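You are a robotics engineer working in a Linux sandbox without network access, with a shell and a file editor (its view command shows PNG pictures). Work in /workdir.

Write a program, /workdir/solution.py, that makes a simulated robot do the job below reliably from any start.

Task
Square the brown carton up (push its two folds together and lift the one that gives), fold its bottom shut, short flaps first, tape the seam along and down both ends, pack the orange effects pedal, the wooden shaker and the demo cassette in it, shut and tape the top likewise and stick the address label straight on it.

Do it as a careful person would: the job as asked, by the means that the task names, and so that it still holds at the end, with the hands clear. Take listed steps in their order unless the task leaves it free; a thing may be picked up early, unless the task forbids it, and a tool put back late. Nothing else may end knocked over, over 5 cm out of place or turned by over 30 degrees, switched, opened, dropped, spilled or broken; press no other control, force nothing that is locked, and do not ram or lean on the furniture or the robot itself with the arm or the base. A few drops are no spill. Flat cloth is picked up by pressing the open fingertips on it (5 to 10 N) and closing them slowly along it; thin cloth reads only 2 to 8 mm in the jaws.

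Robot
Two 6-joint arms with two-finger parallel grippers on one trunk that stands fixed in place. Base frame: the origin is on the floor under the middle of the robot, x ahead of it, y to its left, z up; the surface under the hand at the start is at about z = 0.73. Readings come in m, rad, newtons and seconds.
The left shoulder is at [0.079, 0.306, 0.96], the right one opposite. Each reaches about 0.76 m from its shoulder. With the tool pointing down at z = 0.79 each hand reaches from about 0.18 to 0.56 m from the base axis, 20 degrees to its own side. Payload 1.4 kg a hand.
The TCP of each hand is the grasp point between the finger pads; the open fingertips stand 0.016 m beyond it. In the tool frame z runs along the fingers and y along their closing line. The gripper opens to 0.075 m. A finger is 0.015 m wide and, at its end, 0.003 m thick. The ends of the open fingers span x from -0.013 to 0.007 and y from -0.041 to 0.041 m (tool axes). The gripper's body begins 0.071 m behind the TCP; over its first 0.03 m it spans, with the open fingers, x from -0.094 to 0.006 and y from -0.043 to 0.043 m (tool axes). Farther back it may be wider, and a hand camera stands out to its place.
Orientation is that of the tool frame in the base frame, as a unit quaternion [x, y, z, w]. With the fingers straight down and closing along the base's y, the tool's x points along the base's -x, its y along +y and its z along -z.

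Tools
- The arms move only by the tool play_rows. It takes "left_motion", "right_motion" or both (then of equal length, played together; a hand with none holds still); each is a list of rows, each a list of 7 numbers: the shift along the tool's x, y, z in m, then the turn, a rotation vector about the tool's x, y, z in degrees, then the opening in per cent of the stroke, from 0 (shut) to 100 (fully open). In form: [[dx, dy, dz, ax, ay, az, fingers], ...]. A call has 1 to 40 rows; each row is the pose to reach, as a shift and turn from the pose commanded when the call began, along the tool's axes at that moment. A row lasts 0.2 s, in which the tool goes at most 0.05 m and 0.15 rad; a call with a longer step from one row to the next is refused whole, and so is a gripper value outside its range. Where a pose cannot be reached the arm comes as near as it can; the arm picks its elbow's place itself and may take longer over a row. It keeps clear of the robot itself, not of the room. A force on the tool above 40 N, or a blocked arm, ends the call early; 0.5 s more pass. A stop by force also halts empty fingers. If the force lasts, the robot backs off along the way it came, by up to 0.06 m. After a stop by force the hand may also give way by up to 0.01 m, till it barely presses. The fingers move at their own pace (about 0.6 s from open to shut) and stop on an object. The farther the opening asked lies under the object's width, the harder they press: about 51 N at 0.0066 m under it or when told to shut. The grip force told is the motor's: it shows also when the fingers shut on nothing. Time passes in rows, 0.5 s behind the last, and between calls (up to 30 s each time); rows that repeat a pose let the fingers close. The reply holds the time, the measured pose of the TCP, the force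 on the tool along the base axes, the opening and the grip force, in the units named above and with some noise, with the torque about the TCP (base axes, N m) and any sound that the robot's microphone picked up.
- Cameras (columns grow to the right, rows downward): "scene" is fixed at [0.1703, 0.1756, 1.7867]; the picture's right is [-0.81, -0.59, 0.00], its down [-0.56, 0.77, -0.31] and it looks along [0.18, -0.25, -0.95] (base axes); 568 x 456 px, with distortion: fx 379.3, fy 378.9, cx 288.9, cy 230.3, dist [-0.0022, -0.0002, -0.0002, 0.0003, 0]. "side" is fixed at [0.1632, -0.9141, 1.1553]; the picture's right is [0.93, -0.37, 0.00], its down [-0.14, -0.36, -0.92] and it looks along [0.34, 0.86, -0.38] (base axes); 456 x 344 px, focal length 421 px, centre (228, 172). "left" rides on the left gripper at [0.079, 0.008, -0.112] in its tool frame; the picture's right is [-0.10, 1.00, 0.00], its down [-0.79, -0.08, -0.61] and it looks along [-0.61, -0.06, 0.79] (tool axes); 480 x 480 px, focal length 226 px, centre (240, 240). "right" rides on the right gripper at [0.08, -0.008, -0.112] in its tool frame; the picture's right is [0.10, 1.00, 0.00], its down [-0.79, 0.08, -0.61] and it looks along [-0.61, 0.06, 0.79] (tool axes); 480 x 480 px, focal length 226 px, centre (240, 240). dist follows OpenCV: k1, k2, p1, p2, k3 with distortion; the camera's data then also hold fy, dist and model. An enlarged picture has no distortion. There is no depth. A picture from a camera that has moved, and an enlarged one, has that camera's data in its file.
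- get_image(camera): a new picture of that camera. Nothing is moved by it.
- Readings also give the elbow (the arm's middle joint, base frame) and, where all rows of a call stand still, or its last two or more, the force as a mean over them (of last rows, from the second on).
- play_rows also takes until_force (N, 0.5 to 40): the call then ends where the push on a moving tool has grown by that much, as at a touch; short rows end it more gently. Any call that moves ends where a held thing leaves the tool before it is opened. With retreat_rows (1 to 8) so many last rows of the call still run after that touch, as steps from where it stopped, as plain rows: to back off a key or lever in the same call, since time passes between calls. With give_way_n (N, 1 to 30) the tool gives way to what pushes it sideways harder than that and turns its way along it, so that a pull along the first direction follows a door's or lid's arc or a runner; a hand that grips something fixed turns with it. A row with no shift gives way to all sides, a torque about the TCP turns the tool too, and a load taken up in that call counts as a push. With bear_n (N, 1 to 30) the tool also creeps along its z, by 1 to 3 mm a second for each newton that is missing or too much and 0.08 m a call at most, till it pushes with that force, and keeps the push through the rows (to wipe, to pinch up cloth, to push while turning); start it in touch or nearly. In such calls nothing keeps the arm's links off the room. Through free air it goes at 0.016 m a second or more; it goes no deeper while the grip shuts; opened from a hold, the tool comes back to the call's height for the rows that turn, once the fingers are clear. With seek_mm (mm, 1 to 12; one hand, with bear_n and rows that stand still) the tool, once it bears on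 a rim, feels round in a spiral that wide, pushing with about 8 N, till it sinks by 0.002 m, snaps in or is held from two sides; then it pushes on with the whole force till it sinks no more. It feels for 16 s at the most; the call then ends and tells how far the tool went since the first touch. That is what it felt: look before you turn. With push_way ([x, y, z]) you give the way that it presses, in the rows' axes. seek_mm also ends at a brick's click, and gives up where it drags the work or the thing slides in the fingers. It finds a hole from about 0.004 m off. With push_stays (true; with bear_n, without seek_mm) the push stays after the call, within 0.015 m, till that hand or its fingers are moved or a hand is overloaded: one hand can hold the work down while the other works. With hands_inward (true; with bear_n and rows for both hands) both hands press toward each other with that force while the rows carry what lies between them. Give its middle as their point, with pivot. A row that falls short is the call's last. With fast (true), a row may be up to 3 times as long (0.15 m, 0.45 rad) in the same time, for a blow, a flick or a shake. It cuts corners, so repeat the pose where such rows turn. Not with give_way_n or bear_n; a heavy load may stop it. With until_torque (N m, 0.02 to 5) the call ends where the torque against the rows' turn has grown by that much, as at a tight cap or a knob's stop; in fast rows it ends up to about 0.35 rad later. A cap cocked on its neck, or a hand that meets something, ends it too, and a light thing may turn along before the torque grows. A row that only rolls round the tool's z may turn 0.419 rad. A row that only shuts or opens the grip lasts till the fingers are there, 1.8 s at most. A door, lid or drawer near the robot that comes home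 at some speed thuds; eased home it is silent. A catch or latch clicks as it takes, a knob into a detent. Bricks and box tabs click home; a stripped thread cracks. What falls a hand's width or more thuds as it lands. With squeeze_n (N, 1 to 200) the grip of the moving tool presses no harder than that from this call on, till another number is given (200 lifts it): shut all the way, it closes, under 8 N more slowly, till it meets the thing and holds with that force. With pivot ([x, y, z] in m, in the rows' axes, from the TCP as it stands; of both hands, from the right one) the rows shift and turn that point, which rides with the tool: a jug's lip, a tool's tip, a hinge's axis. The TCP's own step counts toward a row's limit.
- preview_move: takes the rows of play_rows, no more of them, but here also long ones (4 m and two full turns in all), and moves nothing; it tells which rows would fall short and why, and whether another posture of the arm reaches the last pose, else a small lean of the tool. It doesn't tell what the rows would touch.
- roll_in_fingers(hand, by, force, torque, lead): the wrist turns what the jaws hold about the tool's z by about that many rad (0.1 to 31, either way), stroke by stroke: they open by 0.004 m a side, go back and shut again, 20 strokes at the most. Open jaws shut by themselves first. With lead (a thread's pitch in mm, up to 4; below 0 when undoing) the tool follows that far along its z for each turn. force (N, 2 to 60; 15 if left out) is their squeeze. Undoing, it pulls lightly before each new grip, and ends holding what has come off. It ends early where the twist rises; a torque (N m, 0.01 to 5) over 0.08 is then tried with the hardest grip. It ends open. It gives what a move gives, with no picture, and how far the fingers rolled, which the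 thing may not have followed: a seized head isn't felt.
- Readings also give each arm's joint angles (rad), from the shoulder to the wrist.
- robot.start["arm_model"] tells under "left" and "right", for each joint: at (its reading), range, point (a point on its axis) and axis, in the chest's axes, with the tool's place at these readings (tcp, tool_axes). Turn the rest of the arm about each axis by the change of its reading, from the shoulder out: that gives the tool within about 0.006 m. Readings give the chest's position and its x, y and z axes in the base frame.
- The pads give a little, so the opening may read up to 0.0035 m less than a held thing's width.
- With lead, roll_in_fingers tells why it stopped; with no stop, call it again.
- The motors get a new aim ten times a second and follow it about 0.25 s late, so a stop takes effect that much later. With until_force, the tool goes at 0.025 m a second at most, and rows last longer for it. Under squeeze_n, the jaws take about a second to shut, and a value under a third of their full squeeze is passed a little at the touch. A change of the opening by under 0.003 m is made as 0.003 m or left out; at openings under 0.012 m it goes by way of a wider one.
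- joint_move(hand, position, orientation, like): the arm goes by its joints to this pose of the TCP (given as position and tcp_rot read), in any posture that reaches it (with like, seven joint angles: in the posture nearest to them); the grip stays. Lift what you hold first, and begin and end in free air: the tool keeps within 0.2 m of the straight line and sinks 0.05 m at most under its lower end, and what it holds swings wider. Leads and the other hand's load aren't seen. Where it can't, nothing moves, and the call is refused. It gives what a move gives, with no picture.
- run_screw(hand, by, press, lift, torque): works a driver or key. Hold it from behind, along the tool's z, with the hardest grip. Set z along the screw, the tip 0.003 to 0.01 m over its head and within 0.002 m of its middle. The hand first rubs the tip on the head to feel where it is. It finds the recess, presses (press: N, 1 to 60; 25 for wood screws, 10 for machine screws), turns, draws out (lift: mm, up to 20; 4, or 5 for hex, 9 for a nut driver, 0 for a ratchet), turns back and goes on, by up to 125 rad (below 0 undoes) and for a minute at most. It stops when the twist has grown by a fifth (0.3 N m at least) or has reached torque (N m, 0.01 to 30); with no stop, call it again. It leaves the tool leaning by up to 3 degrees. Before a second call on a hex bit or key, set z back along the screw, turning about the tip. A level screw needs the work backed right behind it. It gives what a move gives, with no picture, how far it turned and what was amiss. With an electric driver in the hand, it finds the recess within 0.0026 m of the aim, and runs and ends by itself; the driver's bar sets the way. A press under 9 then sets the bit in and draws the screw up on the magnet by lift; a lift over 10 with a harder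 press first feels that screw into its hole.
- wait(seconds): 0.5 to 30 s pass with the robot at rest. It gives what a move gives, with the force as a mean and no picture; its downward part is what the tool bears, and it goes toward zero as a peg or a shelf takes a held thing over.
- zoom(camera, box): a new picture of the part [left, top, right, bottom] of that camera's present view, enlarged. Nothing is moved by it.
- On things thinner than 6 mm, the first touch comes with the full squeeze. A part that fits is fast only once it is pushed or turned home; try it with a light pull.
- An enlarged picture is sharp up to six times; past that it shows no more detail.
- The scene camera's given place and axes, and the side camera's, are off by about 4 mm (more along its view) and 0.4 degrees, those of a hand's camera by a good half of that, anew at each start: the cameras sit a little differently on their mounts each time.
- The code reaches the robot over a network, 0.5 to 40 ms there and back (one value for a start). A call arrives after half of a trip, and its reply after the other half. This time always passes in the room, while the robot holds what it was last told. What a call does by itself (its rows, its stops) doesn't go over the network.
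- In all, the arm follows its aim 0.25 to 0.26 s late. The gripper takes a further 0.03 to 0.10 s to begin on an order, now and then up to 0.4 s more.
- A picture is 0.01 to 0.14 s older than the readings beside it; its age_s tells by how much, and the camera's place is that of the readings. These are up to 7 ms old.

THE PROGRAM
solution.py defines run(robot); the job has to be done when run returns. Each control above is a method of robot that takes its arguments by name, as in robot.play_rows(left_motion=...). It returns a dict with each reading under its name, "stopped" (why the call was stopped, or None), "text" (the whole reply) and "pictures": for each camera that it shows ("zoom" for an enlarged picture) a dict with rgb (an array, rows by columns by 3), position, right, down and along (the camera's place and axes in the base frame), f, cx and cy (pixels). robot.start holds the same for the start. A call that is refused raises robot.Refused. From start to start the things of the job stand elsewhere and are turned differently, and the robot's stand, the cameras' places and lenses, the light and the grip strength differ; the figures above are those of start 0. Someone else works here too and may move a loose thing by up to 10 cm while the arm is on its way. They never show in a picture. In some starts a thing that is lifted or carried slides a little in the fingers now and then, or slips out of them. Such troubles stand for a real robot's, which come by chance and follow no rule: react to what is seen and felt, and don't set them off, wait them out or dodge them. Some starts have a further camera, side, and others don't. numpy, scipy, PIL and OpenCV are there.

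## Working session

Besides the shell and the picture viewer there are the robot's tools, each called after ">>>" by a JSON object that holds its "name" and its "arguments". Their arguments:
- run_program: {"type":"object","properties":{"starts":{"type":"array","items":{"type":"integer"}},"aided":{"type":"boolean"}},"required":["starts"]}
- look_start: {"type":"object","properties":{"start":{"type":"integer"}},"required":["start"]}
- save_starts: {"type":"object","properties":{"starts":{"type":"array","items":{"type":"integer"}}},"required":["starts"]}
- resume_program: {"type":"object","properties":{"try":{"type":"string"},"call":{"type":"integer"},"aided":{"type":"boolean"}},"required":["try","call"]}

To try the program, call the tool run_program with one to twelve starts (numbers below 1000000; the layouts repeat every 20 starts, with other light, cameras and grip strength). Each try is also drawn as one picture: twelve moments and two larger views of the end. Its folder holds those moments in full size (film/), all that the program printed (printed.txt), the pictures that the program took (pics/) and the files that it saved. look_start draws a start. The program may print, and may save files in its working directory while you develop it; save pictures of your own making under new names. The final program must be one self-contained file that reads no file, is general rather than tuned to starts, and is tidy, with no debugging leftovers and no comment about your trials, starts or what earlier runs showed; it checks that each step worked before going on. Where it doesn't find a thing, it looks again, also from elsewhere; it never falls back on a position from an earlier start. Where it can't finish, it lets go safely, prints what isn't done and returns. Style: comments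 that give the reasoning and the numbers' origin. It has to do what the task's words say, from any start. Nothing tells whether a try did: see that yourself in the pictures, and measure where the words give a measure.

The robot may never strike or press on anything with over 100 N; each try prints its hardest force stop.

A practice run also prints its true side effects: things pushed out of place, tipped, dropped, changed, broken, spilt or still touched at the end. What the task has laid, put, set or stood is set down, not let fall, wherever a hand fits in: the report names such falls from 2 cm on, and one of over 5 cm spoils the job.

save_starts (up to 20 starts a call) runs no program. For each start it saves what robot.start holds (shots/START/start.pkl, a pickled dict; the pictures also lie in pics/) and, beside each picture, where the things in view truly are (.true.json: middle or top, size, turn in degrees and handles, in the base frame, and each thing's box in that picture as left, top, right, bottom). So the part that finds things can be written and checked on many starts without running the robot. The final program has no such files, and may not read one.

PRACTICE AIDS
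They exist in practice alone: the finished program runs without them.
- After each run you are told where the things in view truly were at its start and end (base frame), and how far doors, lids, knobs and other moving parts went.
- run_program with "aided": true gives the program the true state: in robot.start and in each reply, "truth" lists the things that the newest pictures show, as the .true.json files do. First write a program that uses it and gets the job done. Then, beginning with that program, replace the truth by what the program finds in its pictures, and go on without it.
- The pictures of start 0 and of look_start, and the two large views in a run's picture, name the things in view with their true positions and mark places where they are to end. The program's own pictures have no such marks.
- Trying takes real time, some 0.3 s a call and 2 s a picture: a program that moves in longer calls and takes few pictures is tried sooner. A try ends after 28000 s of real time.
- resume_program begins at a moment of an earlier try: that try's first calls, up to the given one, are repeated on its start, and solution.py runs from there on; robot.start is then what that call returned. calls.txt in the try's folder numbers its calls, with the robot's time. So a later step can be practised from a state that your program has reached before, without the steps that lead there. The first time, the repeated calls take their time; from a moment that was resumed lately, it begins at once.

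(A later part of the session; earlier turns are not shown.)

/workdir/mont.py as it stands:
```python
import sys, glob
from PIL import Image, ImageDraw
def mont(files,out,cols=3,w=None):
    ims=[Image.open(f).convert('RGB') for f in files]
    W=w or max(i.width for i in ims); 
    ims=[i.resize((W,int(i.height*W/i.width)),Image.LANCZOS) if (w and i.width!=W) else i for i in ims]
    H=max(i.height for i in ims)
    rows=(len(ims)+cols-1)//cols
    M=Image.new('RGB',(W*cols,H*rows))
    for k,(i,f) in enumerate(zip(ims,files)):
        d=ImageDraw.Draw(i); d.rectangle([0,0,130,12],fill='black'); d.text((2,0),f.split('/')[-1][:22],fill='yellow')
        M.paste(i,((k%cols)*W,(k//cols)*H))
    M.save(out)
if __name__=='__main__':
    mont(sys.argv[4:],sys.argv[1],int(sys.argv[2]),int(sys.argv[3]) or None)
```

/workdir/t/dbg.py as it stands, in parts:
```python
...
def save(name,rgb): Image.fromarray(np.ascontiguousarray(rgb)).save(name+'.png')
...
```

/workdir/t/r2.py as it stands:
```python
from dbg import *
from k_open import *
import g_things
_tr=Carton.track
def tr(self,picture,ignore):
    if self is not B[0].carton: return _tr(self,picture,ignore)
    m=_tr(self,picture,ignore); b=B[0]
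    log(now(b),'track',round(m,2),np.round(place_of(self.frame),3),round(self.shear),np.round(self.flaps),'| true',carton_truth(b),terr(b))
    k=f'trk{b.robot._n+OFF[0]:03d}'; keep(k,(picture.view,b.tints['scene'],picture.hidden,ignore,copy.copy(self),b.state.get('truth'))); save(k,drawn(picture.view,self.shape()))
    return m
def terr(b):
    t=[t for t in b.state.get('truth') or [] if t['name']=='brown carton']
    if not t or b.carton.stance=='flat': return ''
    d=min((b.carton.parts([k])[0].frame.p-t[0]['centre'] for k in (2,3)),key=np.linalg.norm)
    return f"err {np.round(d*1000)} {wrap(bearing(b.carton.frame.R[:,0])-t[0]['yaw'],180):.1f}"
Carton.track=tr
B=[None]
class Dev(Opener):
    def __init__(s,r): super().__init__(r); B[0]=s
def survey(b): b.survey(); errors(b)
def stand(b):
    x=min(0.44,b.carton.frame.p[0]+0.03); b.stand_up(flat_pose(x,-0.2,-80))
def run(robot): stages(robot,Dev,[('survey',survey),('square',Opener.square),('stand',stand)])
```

```bash
cd /workdir; awk '/MARK cassette/{f=1} f' runs/097_start1/log.txt | cut -c1-190 | head -50; cat pk.sh; cat runs/097_start1/peeks.txt | tail -18
```

```text
MARK cassette call 429 t=860 real 59
places [  0.363  -0.277 -59.52 ] [-3.46 -3.46]
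places [  0.44  -0.18 -54.  ] [1.48 1.32]
arrange 5 1.0 1.6 [1.0, 1.0, 1.0, 1.0]
drag [  0.3634  -0.2771 -59.5201] [  0.44  -0.18 -54.  ] 5
[439 t=887] track 0.91 [  0.432  -0.184 -54.629] 85 [0. 0. 0. 0.] | true th=87 bbf=90 ltf=3 [0.494, -0.14, 0.782] -55 90 err [ 5. -5.  1.] 0.4
[442 t=892] track 0.91 [  0.433  -0.184 -54.535] 85 [0. 0. 0. 0.] | true th=87 bbf=90 ltf=3 [0.494, -0.14, 0.782] -55 90 err [ 5. -5.  1.] 0.5
[443 t=892] track 0.91 [  0.432  -0.183 -54.631] 85 [0. 0. 0. 0.] | true th=87 bbf=90 ltf=3 [0.494, -0.14, 0.782] -55 90 err [ 5. -5.  1.] 0.4
places [  0.432  -0.183 -54.631] [1.44 1.44]
places [  0.44  -0.18 -54.  ] [1.48 1.32]
arrange 26 0.4 1.12 [1.0, 0.8, 0.5, 0.5, 0.87, 0.4]
fold 1 right [-1.   20.   -0.01]
[447 t=906]  push 0 5 -3 0 w 69/70 [ 0. -0.  4.] th=87 bbf=90 fbf=90 rbf=90 ltf=3 [0.494, -0.14, 0.782] -55 90
[448 t=908]  push 12 10 -3 -2 w 69/70 [ 1. -1. 11.] th=87 bbf=90 fbf=90 rbf=90 ltf=3 rtf=12 [0.494, -0.14, 0.782] -55 90
[449 t=909]  push 25 10 -4 -2 w 69/70 [ 0. -0.  8.] th=87 bbf=90 fbf=90 rbf=90 ltf=3 rtf=26 [0.494, -0.14, 0.782] -55 90
[450 t=910]  push 40 7 -4 -2 w 69/70 [1. 1. 5.] th=87 bbf=90 fbf=90 rbf=90 ltf=3 rtf=42 [0.494, -0.14, 0.782] -55 90
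[451 t=911]  push 55 6 -4 -3 w 70/70 [ 0. -1.  4.] th=87 bbf=90 fbf=90 rbf=90 ltf=3 rtf=57 [0.494, -0.139, 0.782] -55 90
[452 t=912]  push 72 6 -4 -5 w 70/70 [ 1. -1.  4.] th=87 bbf=90 fbf=90 lbf=90 rbf=90 ltf=3 rtf=77 [0.494, -0.139, 0.782] -55 90
[453 t=914]  push 87 6 -3 -3 w 70/70 [ 1. -1.  3.] th=87 bbf=90 fbf=90 lbf=90 rbf=90 ltf=3 rtf=89 [0.494, -0.139, 0.782] -55 90
[454 t=916]  push 100 6 -0 -3 w 70/70 [ 0. -2.  3.] th=87 bbf=90 fbf=90 lbf=90 rbf=90 ltf=3 rtf=100 [0.494, -0.139, 0.782] -55 90
[455 t=917]  push 117 7 -1 -4 w 54/53 [ 1. -0.  3.] th=87 bbf=90 fbf=90 lbf=90 rbf=90 ltf=3 rtf=116 [0.495, -0.141, 0.782] -55 90
[456 t=918]  push 133 6 0 4 w 36/36 [-0. -2.  6.] th=87 bbf=90 fbf=90 lbf=90 rbf=90 ltf=3 rtf=128 [0.494, -0.136, 0.782] -55 90
[458 t=921]  tuck 0.0244 w 27.3/27.2 [ 1. -1.  5.] 25.0 th=87 bbf=90 fbf=90 lbf=90 rbf=90 ltf=3 rtf=137 [0.494, -0.133, 0.782] -55 90
[463 t=928] track 0.91 [  0.432  -0.178 -54.649] 85 [ 0. 74.  0.  0.] | true th=88 bbf=90 ltf=3 rtf=77 [0.494, -0.133, 0.782] -55 90 err [ 4. -6.  1.] 0.4
[465 t=932] track 0.92 [  0.432  -0.178 -54.636] 85 [ 0. 74.  0.  0.] | true th=88 bbf=90 ltf=3 rtf=77 [0.494, -0.133, 0.782] -55 90 err [ 4. -6.  1.] 0.4
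[466 t=932] track 0.91 [  0.433  -0.178 -54.707] 85 [ 0. 61.  0.  0.] | true th=88 bbf=90 ltf=3 rtf=77 [0.494, -0.133, 0.782] -55 90 err [ 5. -6.  1.] 0.3
arrange 26 0.4 1.12 [1.0, 0.8, 0.5, 0.5, 0.87, 0.4]
fold 1 right [-1.   20.   -0.01]
[469 t=941]  push 55 6 -9 -14 w 70/70 [-0.  0.  1.] th=88 bbf=90 fbf=90 rbf=90 ltf=3 rtf=77 [0.494, -0.133, 0.782] -55 90
[470 t=942]  push 72 6 -10 -13 w 70/70 [0. 1. 0.] th=88 bbf=90 fbf=90 lbf=90 rbf=90 ltf=3 rtf=87 [0.494, -0.133, 0.782] -55 90
[471 t=944]  push 87 6 -8 -9 w 70/70 [ 0. -1.  0.] th=87 bbf=90 fbf=90 lbf=90 rbf=90 ltf=3 rtf=94 [0.494, -0.133, 0.782] -55 90
[472 t=946]  push 100 6 -6 -8 w 70/70 [-1. -2.  1.] th=87 bbf=90 fbf=90 lbf=90 rbf=90 ltf=3 rtf=103 [0.494, -0.133, 0.782] -55 90
[473 t=947]  push 117 7 -4 -6 w 53/53 [-1. -1.  3.] th=87 bbf=90 fbf=90 lbf=90 rbf=90 ltf=3 rtf=119 [0.494, -0.132, 0.782] -55 90
[474 t=948]  push 133 6 -2 1 w 36/36 [ 1. -1.  5.] th=87 bbf=90 fbf=90 lbf=90 rbf=90 ltf=3 rtf=131 [0.492, -0.127, 0.782] -55 90
[476 t=952]  tuck 0.0273 w 30.4/30.2 [ 1. -1.  4.] 29.0 th=87 bbf=90 fbf=90 lbf=90 rbf=90 rtf=137 [0.492, -0.124, 0.782] -55 90
[481 t=959] track 0.91 [  0.431  -0.169 -54.878] 85 [ 0. 74.  0.  0.] | true th=87 bbf=90 ltf=4 rtf=80 [0.492, -0.124, 0.782] -55 90 err [ 5. -6.  1.] 0.1
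[483 t=963] track 0.91 [  0.431  -0.17  -54.677] 85 [ 0. 61.  0.  0.] | true th=88 ltf=4 rtf=80 [0.492, -0.124, 0.782] -55 90 err [ 5. -7.  1.] 0.3
[484 t=963] track 0.91 [  0.431  -0.169 -54.794] 85 [ 0. 72.  0.  0.] | true th=88 ltf=4 rtf=80 [0.492, -0.124, 0.782] -55 90 err [ 5. -6.  1.] 0.2
arrange 52 0.45 1.16 [1.0, 0.82, 0.75, 0.75, 0.91, 0.45]
fold 0 right [  1.    -10.      0.025]
[487 t=972]  push 0 5 -2 -5 w 69/70 [-0.  1.  2.] th=87 bbf=90 fbf=90 lbf=90 rbf=90 ltf=4 rtf=80 [0.492, -0.124, 0.782] -55 90
[488 t=973]  push 12 10 -3 -9 w 69/70 [-2.  0.  6.] th=88 bbf=90 fbf=90 lbf=90 rbf=90 ltf=17 rtf=80 [0.492, -0.124, 0.782] -55 90
[489 t=974]  push 25 10 -1 -8 w 69/70 [-2. -0.  5.] th=88 bbf=90 fbf=90 lbf=90 ltf=28 rtf=80 [0.492, -0.124, 0.782] -55 90
[490 t=975]  push 40 7 1 -6 w 69/70 [-3.  0.  2.] th=88 bbf=90 fbf=90 lbf=90 ltf=41 rtf=80 [0.492, -0.124, 0.782] -55 90
[491 t=976]  push 55 6 4 -2 w 69/70 [-3.  1.  3.] th=88 bbf=90 fbf=90 lbf=90 ltf=53 rtf=80 [0.492, -0.124, 0.782] -55 90
[492 t=978]  push 72 6 3 4 w 69/70 [0. 1. 5.] th=88 bbf=90 fbf=90 lbf=90 rbf=90 ltf=61 rtf=80 [0.492, -0.124, 0.782] -55 90
[493 t=979]  push 72 8 2 2 w 69/70 [-2.  1.  3.] th=88 bbf=90 fbf=90 lbf=90 rbf=90 ltf=64 rtf=80 [0.492, -0.124, 0.782] -55 90
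[494 t=981]  push 87 6 4 5 w 69/70 [1. 1. 4.] th=88 bbf=90 fbf=90 lbf=90 rbf=90 ltf=77 rtf=80 [0.492, -0.124, 0.782] -55 90
[495 t=982]  push 87 8 3 2 w 69/70 [1. 2. 4.] th=88 bbf=90 fbf=90 lbf=90 rbf=90 ltf=81 rtf=80 [0.492, -0.124, 0.782] -55 90
[496 t=983]  push 87 10 3 -2 w 69/70 [-1.  1.  5.] th=88 bbf=90 fbf=90 lbf=90 rbf=90 ltf=86 rtf=80 [0.492, -0.124, 0.782] -55 90
#!/bin/bash
# pk.sh run cols width tag... : montage of the peek pictures whose log line matches
d=/workdir/runs/$1; cols=$2; w=$3; shift 3
python3 - "$d" "$cols" "$w" "$@" <<'P'
import sys,re,os,glob,subprocess
d,cols,w=sys.argv[1:4]; out=[]
for l in open(d+'/peeks.txt'):
    n,tag=l.strip().split(' ',1)
    if any(re.search(t,tag) for t in sys.argv[4:]): out.append(f'{d}/pk{n}.png')
subprocess.run(['python3','/workdir/mont.py','/workdir/v/a.png',cols,w]+out)
P
319 down
542 short held [-1. -1.  1.] [-0.0192  0.1726 -0.9848]
567 short held [ 1. -5. -0.] [-0.265   0.2162 -0.9397]
583 short held [ 1. -4.  0.] [-0.265   0.2162 -0.9397]
599 short held [ 1. -4.  0.] [-0.2652  0.216  -0.9397]
623 short held [ 1. -3.  0.] [-0.2666  0.2142 -0.9397]
640 short held [ 1. -4. -0.] [-0.2652  0.216  -0.9397]
656 short held [ 1. -4.  0.] [-0.2649  0.2163 -0.9397]
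672 short held [ 1. -3. -0.] [-0.2649  0.2163 -0.9397]
697 short held [ 1. -4.  1.] [-0.2652  0.216  -0.9397]
714 short held [ 0. -5. -0.] [-0.265   0.2162 -0.9397]
731 short held [ 0. -4.  1.] [-0.2652  0.216  -0.9397]
747 short held [ 2. -4. -0.] [-0.2646  0.2168 -0.9397]
771 short held [ 2. -4.  0.] [-0.2648  0.2164 -0.9397]
788 short held [ 2. -4.  0.] [-0.2649  0.2164 -0.9397]
804 short held [ 1. -4.  1.] [-0.265   0.2162 -0.9397]
821 short held [ 1. -4.  1.] [-0.2645  0.2169 -0.9397]
833 failed
```

```bash
cd /workdir; awk '/MARK cassette/{f=1} f' runs/097_start1/log.txt | cut -c1-175 | sed -n '51,110p' | grep -v "push [0-9] \|push [1-5][0-9] "; python3 mont.py v/a.png 3 520 runs/097_start1/trk444.png runs/097_start1/trk536.png runs/097_start1/pk542.png runs/097_start1/trk562.png runs/097_start1/pk567.png runs/097_start1/in_all.png
```

```text
[497 t=985]  push 100 6 4 4 w 69/70 [-0.  2.  4.] th=88 bbf=90 fbf=90 lbf=90 rbf=90 ltf=93 rtf=80 [0.492, -0.124, 0.782] -55 90
[498 t=986]  push 117 7 5 5 w 54/53 [ 1. -1.  5.] th=88 bbf=90 fbf=90 lbf=90 rbf=90 ltf=110 rtf=80 [0.49, -0.122, 0.782] -55 90
[499 t=988]  push 133 6 5 10 w 36/36 [ 1. -0.  5.] th=88 bbf=90 fbf=90 lbf=90 rbf=90 ltf=119 rtf=80 [0.487, -0.119, 0.782] -56 90
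[500 t=989]   !! stopped in row 2 (right hand): the held thing left the tool; the commanded pose is now the measured one
[500 t=989]  push 149 4 3 15 w 24/24 [0. 1. 2.] th=88 bbf=90 fbf=90 lbf=90 rbf=90 ltf=134 rtf=80 [0.489, -0.124, 0.782] -57 90
[501 t=991]   !! stopped in row 3 (right hand): the held thing left the tool; the commanded pose is now the measured one
[501 t=991]  push 165 3 -2 17 w 15/13 [-0.  0.  4.] th=88 bbf=90 fbf=90 lbf=90 rbf=90 ltf=149 rtf=80 [0.49, -0.132, 0.782] -59 90
[502 t=992]   !! stopped in row 2 (right hand): the held thing left the tool; the commanded pose is now the measured one
[503 t=993]  tuck 0.0195 w 6.8/6.2 [ 0. -1.  1.] 19.0 th=88 bbf=90 fbf=90 lbf=90 rbf=90 ltf=168 rtf=80 [0.491, -0.14, 0.782] -61 90
[510 t=1003] track 0.92 [  0.424  -0.177 -61.207] 85 [90. 72.  0.  0.] | true th=88 bbf=90 ltf=95 rtf=80 [0.491, -0.14, 0.782] -61 90 err [ 3. -6.  1.] -0.2
[512 t=1006] track 0.93 [  0.425  -0.177 -60.724] 85 [90. 72.  0.  0.] | true th=88 bbf=90 ltf=95 rtf=80 [0.491, -0.14, 0.782] -61 90 err [ 4. -6.  1.] 0.3
[513 t=1006] track 0.92 [  0.424  -0.176 -60.89 ] 85 [65. 90.  0.  0.] | true th=88 bbf=90 ltf=95 rtf=80 [0.491, -0.14, 0.782] -61 90 err [ 3. -5.  1.] 0.1
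arrange 59 0.69 1.35 [1.0, 0.8, 0.72, 0.73, 0.88, 0.69]
fold 0 right [1.   0.   0.04]
[517 t=1017]  push 72 6 -12 -18 w 70/70 [-1.  0. -0.] th=88 bbf=90 fbf=90 lbf=90 rbf=90 ltf=95 rtf=80 [0.491, -0.14, 0.782] -61 90
[518 t=1019]  push 87 6 -5 -12 w 70/70 [ 0. -0. -0.] th=88 bbf=90 fbf=90 lbf=90 rbf=90 ltf=98 rtf=80 [0.491, -0.14, 0.782] -61 90
[519 t=1020]  push 100 6 -3 -8 w 70/70 [-0.  0.  1.] th=88 bbf=90 fbf=90 lbf=90 rbf=90 ltf=106 rtf=80 [0.491, -0.14, 0.782] -61 90
[520 t=1022]  push 117 7 1 -5 w 54/53 [ 0. -0.  2.] th=88 bbf=90 fbf=90 lbf=90 rbf=90 ltf=126 rtf=80 [0.49, -0.14, 0.782] -61 90
[521 t=1023]  push 133 6 0 -2 w 36/36 [-0. -0.  2.] th=88 bbf=90 fbf=90 lbf=90 rbf=90 ltf=133 rtf=80 [0.488, -0.137, 0.782] -62 90
[522 t=1025]  push 149 4 -3 1 w 25/24 [1. 1. 3.] th=88 bbf=90 fbf=90 lbf=90 rbf=90 ltf=148 rtf=80 [0.49, -0.142, 0.782] -64 90
[523 t=1026]  push 165 3 -6 2 w 14/13 [ 2. -0.  2.] th=88 bbf=90 fbf=90 lbf=90 rbf=90 ltf=163 rtf=80 [0.491, -0.15, 0.782] -66 90
[525 t=1030]  tuck 0.0344 w 9.3/10.2 [1. 1. 3.] 35.0 th=88 bbf=90 fbf=90 lbf=90 rbf=90 ltf=170 rtf=80 [0.491, -0.153, 0.782] -67 90
[532 t=1040] track 0.92 [  0.421  -0.184 -66.32 ] 85 [82. 90.  0.  0.] | true th=88 bbf=90 ltf=100 rtf=80 [0.491, -0.153, 0.782] -67 90 err [ 3. -6.  1.] 0.7
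[534 t=1043] track 0.94 [  0.421  -0.184 -65.749] 85 [82. 90.  0.  0.] | true th=88 bbf=90 ltf=100 rtf=80 [0.491, -0.153, 0.782] -67 90 err [ 2. -5.  1.] 1.3
[535 t=1043] track 0.92 [  0.421  -0.183 -66.361] 85 [82. 90.  0.  0.] | true th=88 bbf=90 ltf=100 rtf=80 [0.491, -0.153, 0.782] -67 90 err [ 3. -6.  1.] 0.6
arrange 21 1.0 1.6 [1.0, 1.0, 1.0, 1.0, 1.0, 1.0]
fold 2 left [-1.   50.   -0.08]
arrange 151 0.76 1.41 [0.76, 1.0]
[542 t=1057] peek short held [-1. -1.  1.] [-0.0192  0.1726 -0.9848] th=88 bbf=90 fbf=90 lbf=90 rbf=90 ltf=100 rtf=89 [0.491, -0.153, 0.782] -67 90
[551 t=1074]  push 68 8 8 -17 w 0/0 [-1. -3.  6.] th=87 fbf=90 lbf=90 rbf=90 btf=38 ltf=100 rtf=90 [0.517, -0.162, 0.782] -78 90
[552 t=1076]  push 80 7 11 -28 w 0/0 [ 0. -1.  2.] th=87 fbf=90 lbf=90 rbf=90 btf=23 ltf=100 rtf=90 [0.524, -0.167, 0.782] -82 90
[553 t=1077]  push 91 9 13 -55 w 0/0 [2. 1. 0.] th=87 fbf=90 lbf=90 rbf=90 btf=23 ltf=100 rtf=90 [0.525, -0.167, 0.782] -82 90
[558 t=1087] track 0.91 [  0.448  -0.176 -81.341] 85 [90. 90. 20.  0.] | true th=87 bbf=90 btf=23 ltf=100 rtf=88 [0.524, -0.167, 0.782] -82 90 err [ 0. -4.  1.] 0.7
[560 t=1091] track 0.95 [  0.447  -0.178 -80.346] 85 [90. 90. 20.  0.] | true th=87 btf=23 rtf=88 [0.524, -0.167, 0.782] -82 90 err [-0. -5.  1.] 1.7
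[561 t=1091] track 0.92 [  0.448  -0.178 -80.8  ] 85 [88. 90. 20.  0.] | true th=87 btf=23 rtf=88 [0.524, -0.167, 0.782] -82 90 err [ 1. -5.  1.] 1.2
arrange 21 1.0 1.6 [1.0, 1.0, 1.0, 1.0, 1.0, 1.0]
fold 2 left [-1.   50.   -0.08]
arrange 451 0.84 1.47 [0.84, 1.0]
[567 t=1107] peek short held [ 1. -5. -0.] [-0.265   0.2162 -0.9397] th=87 bbf=90 fbf=90 lbf=90 rbf=90 btf=23 ltf=100 rtf=92 [0.525, -0.167, 0.782] -82 90
[575 t=1126] track 0.92 [  0.448  -0.177 -80.802] 85 [87. 90. 20.  0.] | true th=87 bbf=90 rbf=90 btf=23 ltf=100 rtf=88 [0.524, -0.167, 0.782] -82 90 err [ 0. -5.  1.] 1.2
[577 t=1129] track 0.94 [  0.448  -0.177 -80.971] 85 [87. 90. 20.  0.] | true th=87 rbf=90 btf=23 rtf=88 [0.524, -0.167, 0.782] -82 90 err [ 0. -4.  1.] 1.0
[578 t=1129] track 0.92 [  0.448  -0.178 -80.79 ] 85 [87. 90. 20.  0.] | true th=87 rbf=90 btf=23 rtf=88 [0.524, -0.167, 0.782] -82 90 err [ 1. -5.  1.] 1.2
arrange 21 1.0 1.6 [1.0, 1.0, 1.0, 1.0, 1.0, 1.0]
fold 2 left [-1.   50.   -0.08]
arrange 451 0.84 1.47 [0.84, 1.0]
[583 t=1140] peek short held [ 1. -4.  0.] [-0.265   0.2162 -0.9397] th=87 bbf=90 fbf=90 lbf=90 rbf=90 btf=23 ltf=100 rtf=92 [0.525, -0.167, 0.782] -82 90
[591 t=1160] track 0.92 [  0.448  -0.177 -80.793] 85 [88. 90. 20.  0.] | true th=87 bbf=90 rbf=90 btf=23 ltf=100 rtf=88 [0.524, -0.167, 0.782] -82 90 err [ 0. -5.  1.] 1.2
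[593 t=1163] track 0.94 [  0.448  -0.178 -80.51 ] 85 [88. 90. 20.  0.] | true th=87 rbf=90 btf=23 rtf=88 [0.524, -0.167, 0.782] -82 90 err [ 0. -5.  1.] 1.5
[594 t=1163] track 0.92 [  0.448  -0.177 -80.829] 85 [88. 90. 20.  0.] | true th=87 rbf=90 btf=23 rtf=88 [0.524, -0.167, 0.782] -82 90 err [ 0. -4.  1.] 1.2
arrange 21 1.0 1.6 [1.0, 1.0, 1.0, 1.0, 1.0, 1.0]
fold 2 left [-1.   50.   -0.08]
arrange 451 0.84 1.47 [0.84, 1.0]
```

View /workdir/v/a.png

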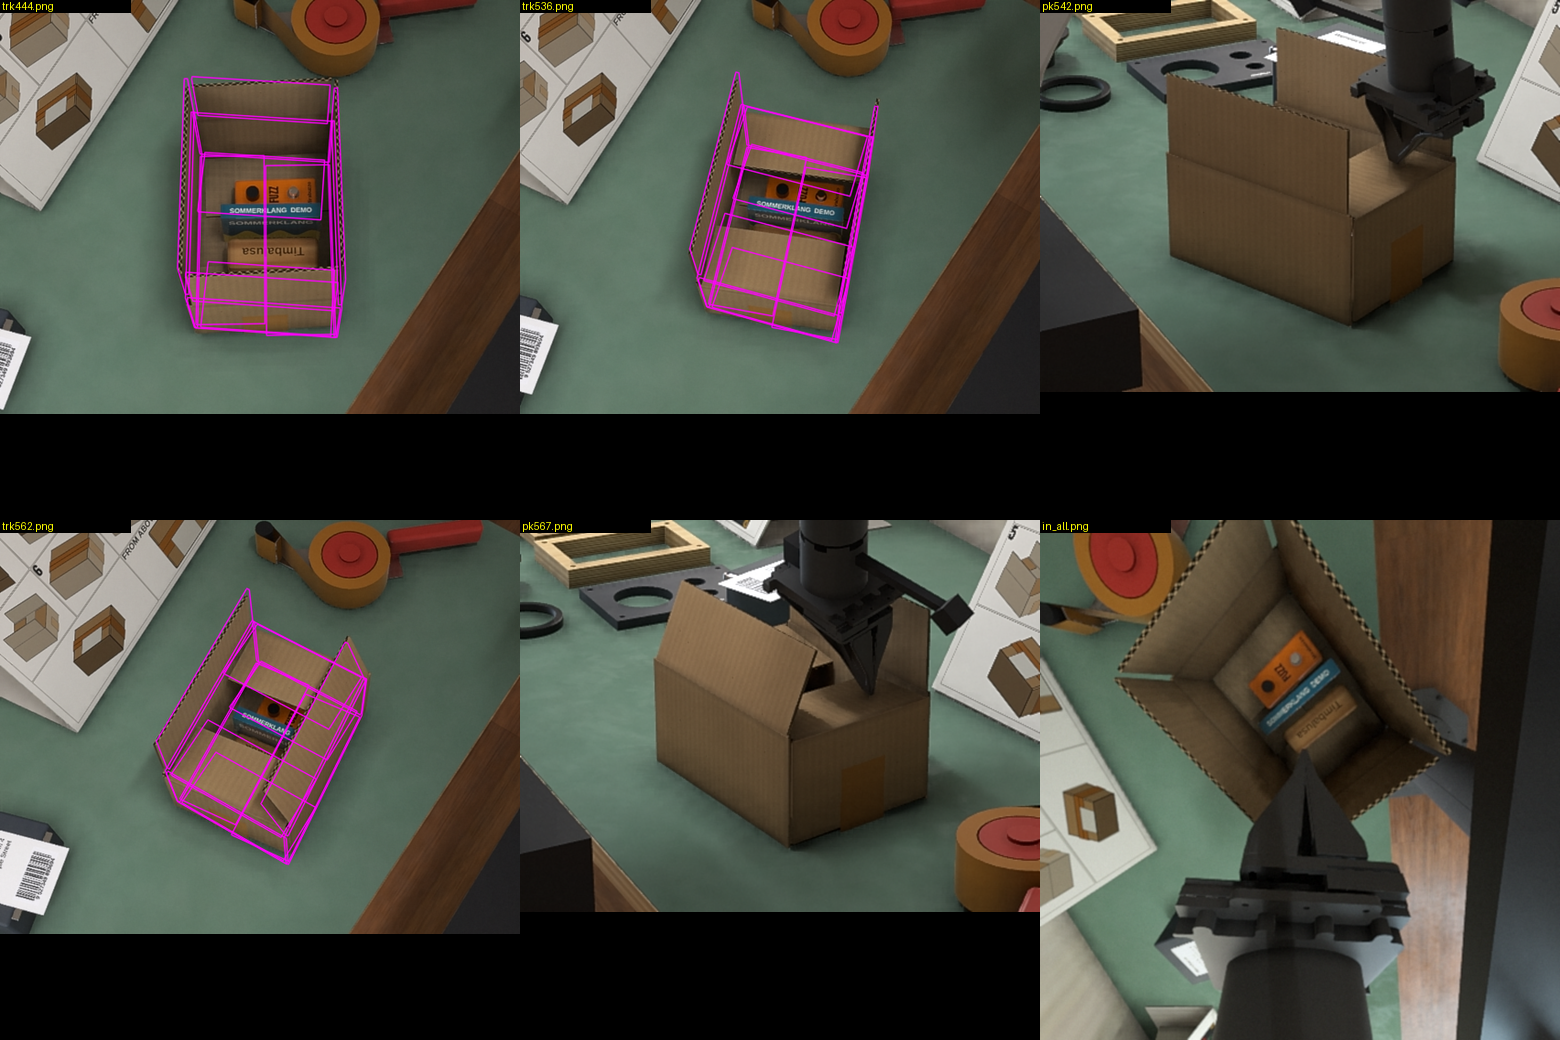

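```bash
cd /workdir; grep -A12 "^\[542 t\|^\[567 t" runs/097_start1/log.txt | cut -c1-175; echo; for r in 097_start3 097_start8 097_start15; do awk '/MARK cassette/{f=1} f' runs/$r/log.txt | grep -A14 "^fold 2" | cut -c1-60,100-170 | head -14; done
```

```text
[542 t=1057] peek short held [-1. -1.  1.] [-0.0192  0.1726 -0.9848] th=88 bbf=90 fbf=90 lbf=90 rbf=90 ltf=100 rtf=89 [0.491, -0.153, 0.782] -67 90
[546 t=1067]  push 0 7 2 -11 w 0/0 [-1.  0.  7.] th=88 bbf=90 fbf=90 rbf=90 ltf=100 rtf=90 [0.491, -0.153, 0.783] -67 90
[547 t=1068]  push 12 14 -2 -14 w 0/0 [-2. -2. 11.] th=88 bbf=90 fbf=90 rbf=90 btf=15 ltf=100 rtf=90 [0.491, -0.153, 0.782] -67 90
[548 t=1070]  push 25 12 3 -12 w 0/0 [ 1. -1.  9.] th=88 bbf=90 fbf=90 rbf=90 btf=23 ltf=100 rtf=90 [0.491, -0.153, 0.782] -67 90
[549 t=1071]  push 40 8 4 -12 w 0/0 [ 0. -2.  6.] th=88 bbf=90 fbf=90 rbf=90 btf=40 ltf=100 rtf=90 [0.491, -0.153, 0.782] -67 90
[550 t=1072]  push 55 7 10 -11 w 0/0 [-1. -2.  5.] th=88 fbf=90 lbf=90 rbf=90 btf=50 ltf=100 rtf=90 [0.494, -0.153, 0.782] -68 90
[551 t=1074]  push 68 8 8 -17 w 0/0 [-1. -3.  6.] th=87 fbf=90 lbf=90 rbf=90 btf=38 ltf=100 rtf=90 [0.517, -0.162, 0.782] -78 90
[552 t=1076]  push 80 7 11 -28 w 0/0 [ 0. -1.  2.] th=87 fbf=90 lbf=90 rbf=90 btf=23 ltf=100 rtf=90 [0.524, -0.167, 0.782] -82 90
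[553 t=1077]  push 91 9 13 -55 w 0/0 [2. 1. 0.] th=87 fbf=90 lbf=90 rbf=90 btf=23 ltf=100 rtf=90 [0.525, -0.167, 0.782] -82 90
[558 t=1087] track 0.91 [  0.448  -0.176 -81.341] 85 [90. 90. 20.  0.] | true th=87 bbf=90 btf=23 ltf=100 rtf=88 [0.524, -0.167, 0.782] -82 90 err [ 0. -4.  1.] 0.7
[560 t=1091] track 0.95 [  0.447  -0.178 -80.346] 85 [90. 90. 20.  0.] | true th=87 btf=23 rtf=88 [0.524, -0.167, 0.782] -82 90 err [-0. -5.  1.] 1.7
[561 t=1091] track 0.92 [  0.448  -0.178 -80.8  ] 85 [88. 90. 20.  0.] | true th=87 btf=23 rtf=88 [0.524, -0.167, 0.782] -82 90 err [ 1. -5.  1.] 1.2
arrange 21 1.0 1.6 [1.0, 1.0, 1.0, 1.0, 1.0, 1.0]
--
[567 t=1107] peek short held [ 1. -5. -0.] [-0.265   0.2162 -0.9397] th=87 bbf=90 fbf=90 lbf=90 rbf=90 btf=23 ltf=100 rtf=92 [0.525, -0.167, 0.782] -82 90
[570 t=1115]  push 12 14 -7 -68 w 0/0 [ 0. -1. -0.] th=87 fbf=90 lbf=90 rbf=90 btf=23 ltf=100 rtf=93 [0.525, -0.167, 0.782] -82 90
[575 t=1126] track 0.92 [  0.448  -0.177 -80.802] 85 [87. 90. 20.  0.] | true th=87 bbf=90 rbf=90 btf=23 ltf=100 rtf=88 [0.524, -0.167, 0.782] -82 90 err [ 0. -5.  1.] 1.2
[577 t=1129] track 0.94 [  0.448  -0.177 -80.971] 85 [87. 90. 20.  0.] | true th=87 rbf=90 btf=23 rtf=88 [0.524, -0.167, 0.782] -82 90 err [ 0. -4.  1.] 1.0
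[578 t=1129] track 0.92 [  0.448  -0.178 -80.79 ] 85 [87. 90. 20.  0.] | true th=87 rbf=90 btf=23 rtf=88 [0.524, -0.167, 0.782] -82 90 err [ 1. -5.  1.] 1.2
arrange 21 1.0 1.6 [1.0, 1.0, 1.0, 1.0, 1.0, 1.0]
fold 2 left [-1.   50.   -0.08]
arrange 451 0.84 1.47 [0.84, 1.0]
[583 t=1140] peek short held [ 1. -4.  0.] [-0.265   0.2162 -0.9397] th=87 bbf=90 fbf=90 lbf=90 rbf=90 btf=23 ltf=100 rtf=92 [0.525, -0.167, 0.782] -82 90
[586 t=1148]  push 12 14 -7 -70 w 0/0 [-0.  1. -0.] th=87 fbf=90 lbf=90 rbf=90 btf=23 ltf=100 rtf=93 [0.525, -0.167, 0.782] -82 90
[591 t=1160] track 0.92 [  0.448  -0.177 -80.793] 85 [88. 90. 20.  0.] | true th=87 bbf=90 rbf=90 btf=23 ltf=100 rtf=88 [0.524, -0.167, 0.782] -82 90 err [ 0. -5.  1.] 1.2
[593 t=1163] track 0.94 [  0.448  -0.178 -80.51 ] 85 [88. 90. 20.  0.] | true th=87 rbf=90 btf=23 rtf=88 [0.524, -0.167, 0.782] -82 90 err [ 0. -5.  1.] 1.5
[594 t=1163] track 0.92 [  0.448  -0.177 -80.829] 85 [88. 90. 20.  0.] | true th=87 rbf=90 btf=23 rtf=88 [0.524, -0.167, 0.782] -82 90 err [ 0. -4.  1.] 1.2

fold 2 left [-1.   30.   -0.08]
arrange 176 0.55 1.24 [0.65, 0.55]
[549 t=1019] peek short held [-2. -1. -0.] [-0.2936  0.1755 =90 ltf=98 rtf=92 [0.5, -0.187, 0.782] -59 90
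[552 t=1027]  push 0 7 1 -5 w 0/0 [-2. -2.  6.] th=90 bbf=9087, 0.782] -59 90
[553 t=1029]  push 12 14 -2 -8 w 0/0 [-0. -2. 12.] th=90 bbf[0.5, -0.186, 0.782] -59 90
[554 t=1030]  push 25 12 -4 -9 w 0/0 [ 0. -0.  9.] th=90 bbf[0.5, -0.186, 0.782] -59 90
[555 t=1031]  push 40 8 2 -7 w 0/0 [-2. -2.  6.] th=90 bbf=9.5, -0.186, 0.782] -59 90
[556 t=1032]  push 55 7 2 -11 w 0/0 [-1. -3.  3.] th=90 fbf=0.5, -0.186, 0.782] -59 90
[557 t=1034]  push 68 8 9 -10 w 0/0 [ 0. -3.  6.] th=90 fbf=0.5, -0.186, 0.782] -59 90
[558 t=1036]  push 80 7 12 -7 w 0/0 [ 3. -1.  6.] th=90 fbf=0.5, -0.186, 0.782] -59 90
[559 t=1037]  push 91 9 14 -1 w 0/0 [ 0. -2. 11.] th=90 fbf=0.5, -0.186, 0.782] -59 90
[560 t=1038]  push 91 11 15 -2 w 0/0 [-3. -2. 10.] th=90 fbf[0.5, -0.186, 0.782] -59 90
[561 t=1039]  push 91 13 15 -2 w 0/0 [-1. -2. 12.] th=90 fbf[0.5, -0.186, 0.782] -59 90
[568 t=1054] track 0.98 [  0.433  -0.226 -59.401] 90 [90. 74tf=98 rtf=87 [0.501, -0.186, 0.782] -59 90 err [-2. -0.  1.] -0.4
fold 2 left [-1.   40.   -0.08]
arrange 31 0.58 1.26 [0.58, 0.61]
[479 t=972] peek short held [-1. -0.  1.] [-0.1559  0.0766 -90 ltf=94 rtf=86 [0.481, -0.193, 0.782] -64 90
[482 t=982]  push 0 7 -1 -5 w 0/0 [-1.  0.  6.] th=90 bbf=90.193, 0.782] -64 90
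[483 t=983]  push 12 13 -4 -8 w 0/0 [-1. -3. 13.] th=90 bbf=0.481, -0.193, 0.782] -64 90
[484 t=984]  push 25 12 -0 -6 w 0/0 [ 0. -1. 11.] th=90 bbf=0.481, -0.193, 0.782] -64 90
[485 t=986]  push 40 8 -2 -9 w 0/0 [ 0. -2.  6.] th=90 bbf=9.481, -0.193, 0.782] -64 90
[486 t=987]  push 55 7 2 -10 w 0/0 [-0. -2.  4.] th=90 fbf=9.481, -0.193, 0.782] -64 90
[487 t=989]  push 68 8 8 -9 w 0/0 [ 1. -3.  6.] th=90 fbf=90481, -0.193, 0.782] -64 90
[488 t=990]  push 80 7 9 -10 w 0/0 [ 0. -2.  6.] th=90 fbf=9.481, -0.193, 0.782] -64 90
[489 t=992]  push 91 9 12 1 w 0/0 [-2. -1. 12.] th=90 fbf=90481, -0.193, 0.782] -64 90
[490 t=993]  push 91 11 12 0 w 0/0 [-2. -1. 14.] th=90 fbf=9.481, -0.193, 0.782] -64 90
[491 t=994]  push 91 12 12 -0 w 0/0 [-2. -2. 13.] th=90 fbf=0.481, -0.193, 0.782] -64 90
[498 t=1009] track 0.96 [  0.411  -0.227 -63.679] 91 [90. 74tf=94 rtf=87 [0.482, -0.193, 0.782] -64 90 err [-2.  1.  1.] 0.3
fold 2 left [-1.   30.   -0.08]
arrange 442 0.49 1.19 [0.49, 0.82]
[551 t=1080] peek short held [-1. -1.  1.] [-0.1697  0.297  =90 ltf=95 rtf=90 [0.483, -0.184, 0.782] -60 90
[555 t=1088]  push 0 7 -1 -3 w 0/0 [-0. -0.  5.] th=89 bbf=90.184, 0.782] -60 90
[556 t=1090]  push 12 14 -3 -6 w 0/0 [ 1. -1. 13.] th=89 bbf[0.483, -0.184, 0.782] -60 90
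[557 t=1091]  push 25 12 0 -4 w 0/0 [ 2. -1. 10.] th=89 bbf=0.483, -0.184, 0.782] -60 90
[558 t=1092]  push 40 8 -1 -5 w 0/0 [ 0. -2.  5.] th=89 bbf=0.484, -0.184, 0.782] -60 90
[559 t=1094]  push 55 7 -0 -9 w 0/0 [-1. -1.  5.] th=89 fbf=0.484, -0.184, 0.782] -60 90
[560 t=1095]  push 68 8 6 -9 w 0/0 [ 1. -2.  5.] th=89 fbf=9.484, -0.184, 0.782] -60 90
[561 t=1097]  push 80 7 9 -8 w 0/0 [ 2. -1.  6.] th=89 fbf=9.484, -0.184, 0.782] -60 90
[562 t=1098]  push 91 9 11 1 w 0/0 [-1. -2. 12.] th=89 fbf=9.484, -0.184, 0.782] -60 90
[563 t=1099]  push 91 11 12 0 w 0/0 [ 0. -1. 12.] th=89 fbf=0.484, -0.184, 0.782] -60 90
[564 t=1100]  push 91 13 12 -1 w 0/0 [-1. -1. 13.] th=89 fbf[0.484, -0.184, 0.782] -60 90
[571 t=1115] track 0.98 [  0.418  -0.23  -60.108] 91 [90. 74bf=90 btf=51 ltf=95 rtf=88 [0.484, -0.184, 0.782] -60 90 err [-1. -6.  
```

```bash
cd /workdir; ls runs/097_start1/pics | wc -l; ls runs/097_start1/pics | sed -n '100,130p' | tr '\n' ' '; sed -n '566,574p' runs/097_start1/calls.txt | cut -c1-260; ls runs/097_start1/film; cat t/r6.py
```

```text
358
179_zoom.png 204_zoom.json 204_zoom.png 211_zoom.json 211_zoom.png 233_zoom.json 233_zoom.png 253_zoom.json 253_zoom.png 261_right.json 261_right.png 273_zoom.json 273_zoom.png 274_zoom.json 274_zoom.png 279_right.json 279_right.png 290_zoom.json 290_zoom.png 295_zoom.json 295_zoom.png 301_zoom.json 301_zoom.png 310_zoom.json 310_zoom.png 315_zoom.json 315_zoom.png 325_zoom.json 325_zoom.png 329_zoom.json 329_zoom.png 566 1106.7 s play_rows
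567 1106.9 s zoom
568 1111.6 s play_rows
569 1112.9 s play_rows
570 1114.9 s play_rows
571 1117.2 s play_rows
572 1118.9 s play_rows
573 1122.9 s play_rows
574 1125.9 s play_rows
00_0s.png
01_44s.png
02_91s.png
03_138s.png
04_239s.png
05_374s.png
06_551s.png
07_692s.png
08_853s.png
09_1113s.png
10_1370s.png
11_1661s.png
from r2 import *
from o_pack import *
class Dev(Packer):
    def __init__(s,r): super().__init__(r); B[0]=s
T1,T2=FIRST_TOP,SECOND_TOP
def square(b): b.reserve((T1,T2)); b.square(); errors(b)
def inside(b,tag):
    c=b.carton
    b.face('right',c.frame(0,-0.01,0.02),UP); p=b.look('right'); save('in_'+tag,p.view.rgb); keep('in_'+tag,(p,c.frame,b.state.get('truth')))
    log('inside',*[f"{t['name'][-6:]} {np.round(1000*c.frame.inv()(np.array(t['centre'])))} {round(wrap(t['yaw']-bearing(c.frame.R[:,0]),180))} {t['tilt']}" for t in b.state['truth'] if any(k in t['name'] for k in ('pedal','shaker','cassette'))])
def pk(name):
    def f(b): b.pack(b.things[name]); inside(b,name[:3]); b.track()
    return f
def turnover(b): b.turn_over(); b.reserve((T2,)); b.bring_to_work((T2,))
def close(T):
    def f(b): b.close(); b.bring_to_work((T,))
    return f
STEPS=[('survey',survey),('square',square),('stand',lambda b:b.stand((T1,T2))),('close1',close(T1)),('seal1',Dev.seal),('turn',turnover),
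 ('pedal',pk('effects pedal')),('shaker',pk('shaker')),('cassette',pk('cassette')),('close2',close(T2)),('seal2',Dev.seal)]
def run(robot): stages(robot,Dev,STEPS)
```

```bash
cd /workdir; python3 -c "
from PIL import Image
im=Image.open('runs/097_start1/film/09_1113s.png'); print(im.size); im.save('v/a.png')"; ls runs/097_start9/pics | grep -v json | awk -F_ '$1>425 && $1<620' | tr '\n' ' '; sed -n '392,530p' runs/097_start9/calls.txt | awk '{printf "%s:%s:%s ",$1,$2,substr($4,1,4)}'
```

```text
(640, 400)
428_right.png 444_right.png 446_zoom.png 448_scene.png 449_zoom.png 450_zoom.png 451_zoom.png 452_zoom.png 453_zoom.png 454_zoom.png 455_zoom.png 456_zoom.png 457_zoom.png 458_zoom.png 459_zoom.png 460_zoom.png 461_zoom.png 462_zoom.png 463_zoom.png 464_zoom.png 465_zoom.png 466_zoom.png 467_zoom.png 468_zoom.png 469_zoom.png 470_zoom.png 471_zoom.png 472_zoom.png 473_zoom.png 474_zoom.png 477_right.png 480_right.png 485_right.png 487_zoom.png 489_scene.png 490_zoom.png 491_zoom.png 492_zoom.png 493_zoom.png 494_zoom.png 495_zoom.png 496_zoom.png 497_zoom.png 498_zoom.png 499_zoom.png 500_zoom.png 501_zoom.png 502_zoom.png 503_zoom.png 504_zoom.png 505_zoom.png 506_zoom.png 507_zoom.png 508_zoom.png 509_zoom.png 510_zoom.png 511_zoom.png 512_zoom.png 513_zoom.png 514_zoom.png 517_right.png 520_right.png 530_zoom.png 533_scene.png 534_zoom.png 535_zoom.png 536_zoom.png 537_zoom.png 538_zoom.png 539_zoom.png 540_zoom.png 541_zoom.png 542_zoom.png 543_zoom.png 544_zoom.png 545_zoom.png 546_zoom.png 547_zoom.png 548_zoom.png 549_zoom.png 550_zoom.png 551_zoom.png 552_zoom.png 553_zoom.png 554_zoom.png 555_zoom.png 556_zoom.png 557_zoom.png 558_zoom.png 559_zoom.png 562_right.png 565_right.png 568_right.png 574_right.png 577_right.png 580_right.png 584_left.png 587_left.png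 590_left.png 595_right.png 598_right.png 601_right.png 607_zoom.png 612_right.png 614_zoom.png 616_scene.png 617_zoom.png 618_zoom.png 619_zoom.png 392:789.7:wait 393:797.5:play 394:798.8:play 395:800.0:play 396:801.2:play 397:801.5:get_ 398:807.5:play 399:807.7:zoom 400:810.7:play 401:810.9:get_ 402:811.2:zoom 403:811.6:zoom 404:811.9:zoom 405:812.3:zoom 406:812.6:zoom 407:812.9:zoom 408:813.2:zoom 409:813.5:zoom 410:813.9:zoom 411:814.2:zoom 412:814.6:zoom 413:815.0:zoom 414:815.3:zoom 415:815.7:zoom 416:816.0:zoom 417:816.5:zoom 418:816.9:zoom 419:817.2:zoom 420:817.6:zoom 421:818.0:zoom 422:818.4:zoom 423:818.8:zoom 424:819.2:zoom 425:819.6:zoom 426:819.9:zoom 427:820.3:zoom 428:825.4:play 429:826.6:wait 430:826.9:get_ 431:831.4:play 432:832.6:wait 433:832.9:get_ 434:836.5:play 435:837.7:play 436:838.8:play 437:840.0:play 438:840.3:get_ 439:845.6:play 440:845.9:zoom 441:849.1:play 442:849.4:get_ 443:849.7:zoom 444:850.1:zoom 445:850.4:zoom 446:850.8:zoom 447:851.1:zoom 448:851.5:zoom 449:851.8:zoom 450:852.2:zoom 451:852.5:zoom 452:852.9:zoom 453:853.3:zoom 454:853.6:zoom 455:854.0:zoom 456:854.4:zoom 457:854.8:zoom 458:855.2:zoom 459:855.6:zoom 460:856.0:zoom 461:856.4:zoom 462:856.8:zoom 463:857.1:zoom 464:857.5:zoom 465:858.0:zoom 466:858.5:zoom 467:858.8:zoom 468:863.5:play 469:864.8:wait 470:865.0:get_ 471:869.3:play 472:870.6:wait 473:870.8:get_ 474:874.5:play 475:875.7:play 476:876.8:play 477:878.0:play 478:879.7:play 479:881.8:play 480:883.6:play 481:885.5:play 482:891.8:play 483:892.0:zoom 484:894.9:play 485:895.3:get_ 486:895.6:zoom 487:896.0:zoom 488:896.4:zoom 489:896.7:zoom 490:897.0:zoom 491:897.4:zoom 492:897.7:zoom 493:898.0:zoom 494:898.4:zoom 495:898.8:zoom 496:899.1:zoom 497:899.5:zoom 498:899.9:zoom 499:900.2:zoom 500:900.5:zoom 501:901.0:zoom 502:901.3:zoom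 503:901.7:zoom 504:902.0:zoom 505:902.4:zoom 506:902.8:zoom 507:903.1:zoom 508:903.5:zoom 509:903.9:zoom 510:904.3:zoom 511:904.6:zoom 512:911.9:play 513:913.1:wait 514:913.4:get_ 515:918.2:play 516:919.5:wait 517:919.7:get_ 518:928.8:play 519:930.0:wait 520:930.2:get_ 521:932.8:play 522:943.1:play 523:945.2:play 524:946.5:wait 525:946.7:get_ 526:951.7:play 527:952.9:wait 528:953.1:get_ 529:960.5:play 530:961.7:wait 
```

View /workdir/v/a.png

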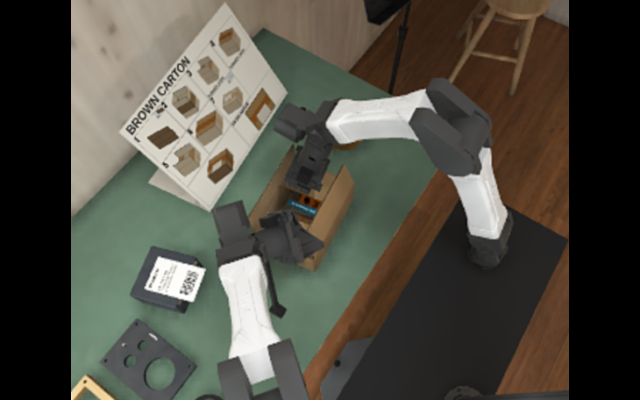

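```bash
cd /workdir; sed -n '159,191p' runs/097_start9/log.txt | cut -c1-200; cd runs/097_start9; python3 ../../mont.py ../../v/a.png 3 520 trk301.png pk316.png pk318.png pk320.png trk325.png trk335.png pics/428_right.png pics/448_scene.png pics/477_right.png
```

```text
MARK seal1 call 312 t=612 real 208
arrange 0 0.45 1.16 [1.0, 1.0, 1.0, 1.0, 0.9, 0.8, 0.66, 0.56]
swing [array([ 0.94,  0.  , -0.34]), array([-0.64,  0.48, -0.6 ])]
[316 t=630] peek swing [-108.  -24.   94.] [-7. -0.  0.] [110. -26.  88.] [ 6. -0. -1.] th=90 bbf=90 fbf=90 lbf=95 rbf=90 [0.336, -0.272, 0.856] -65 90
[318 t=636] peek hangs th=90 fbf=90 lbf=92 rbf=90 ltf=12 rtf=11 [0.414, -0.228, 0.787] -68 90
[320 t=642] peek down th=90 fbf=90 lbf=92 rbf=90 ltf=44 rtf=2 [0.451, -0.206, 0.782] -70 90
[324 t=655] track 0.97 [  0.379  -0.232 -69.637] 92 [0. 0. 0. 0.] | true th=90 ltf=22 [0.451, -0.206, 0.782] -70 90 err [-1.  3.  1.] 0.4
tape [[-0.1, 0.0, 0.0, 0.0, 0.7, -0.2, -0.1, -0.1, -0.1, -0.0, -0.2, -0.2, -0.2, -0.1, -0.2, -0.3, 0.2], [0.1, 0.1, 0.2, 0.1, -1.0, 1.7, 1.8, 1.3, 1.5, 1.7, 1.9, 2.1, 2.2, 1.5, 1.1, 1.0, 0.6]]
places [  0.4  -0.2 -62. ] [1.07 0.85]
places [  0.379  -0.232 -69.637] [0.33 0.33]
places [  0.4  -0.2 -62. ] [1.07 0.85]
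arrange 4 0.82 1.46 [0.83, 1.0, 1.0, 0.82]
drag [  0.3791  -0.2321 -69.6366] [  0.4  -0.2 -62. ] 4
[334 t=678] track 0.98 [  0.398  -0.202 -62.65 ] 92 [0. 0. 0. 0.] | true th=90 ltf=22 [0.467, -0.167, 0.782] -63 90 err [-2.  2.  1.] 0.4
places [  0.398  -0.202 -62.65 ] [1.06 1.06]
places [  0.4  -0.2 -62. ] [1.07 0.85]
MARK turn call 335 t=685 real 71
shift effects pedal right 1.93 [  0.5638  -0.0964 167.5428] [ 0.54 -0.38 75.  ]
confirm effects pedal 0.85 [ 6.6 -0.7 -2.2]
[343 t=701] taken effects pedal right 0.0396 [-0.31 -0.02 -0.95]
resync right 0.014 0.03
confirm effects pedal 0.71 [ 4.5 -1.5 -1.5]
[361 t=735] taken effects pedal right 0.0395 [ 0.28  0.   -0.96]
stow effects pedal -5 0.224 0.73 [0.26 0.33 0.41 0.47 0.55 0.66]
confirm carton 0.82 [ 2.7  2.7 -1.2]
release [ 46. -39.  50.] [ 0.8  0.  -1.6] 0.0395
MARK pedal call 372 t=755 real 58
confirm shaker 0.94 [ 3.9  4.2 -2. ]
[380 t=769] taken shaker right 0.0354 [ 0.22  0.   -0.98]
stow shaker -5 0.224 0.8 [0.28 0.36 0.43 0.5  0.58 0.69]
confirm carton 0.81 [ 4.3  2.9 -1.2]
release [-28. -38.  50.] [ 0.7 -0.5  2.9] 0.0352
MARK shaker call 392 t=790 real 28
```

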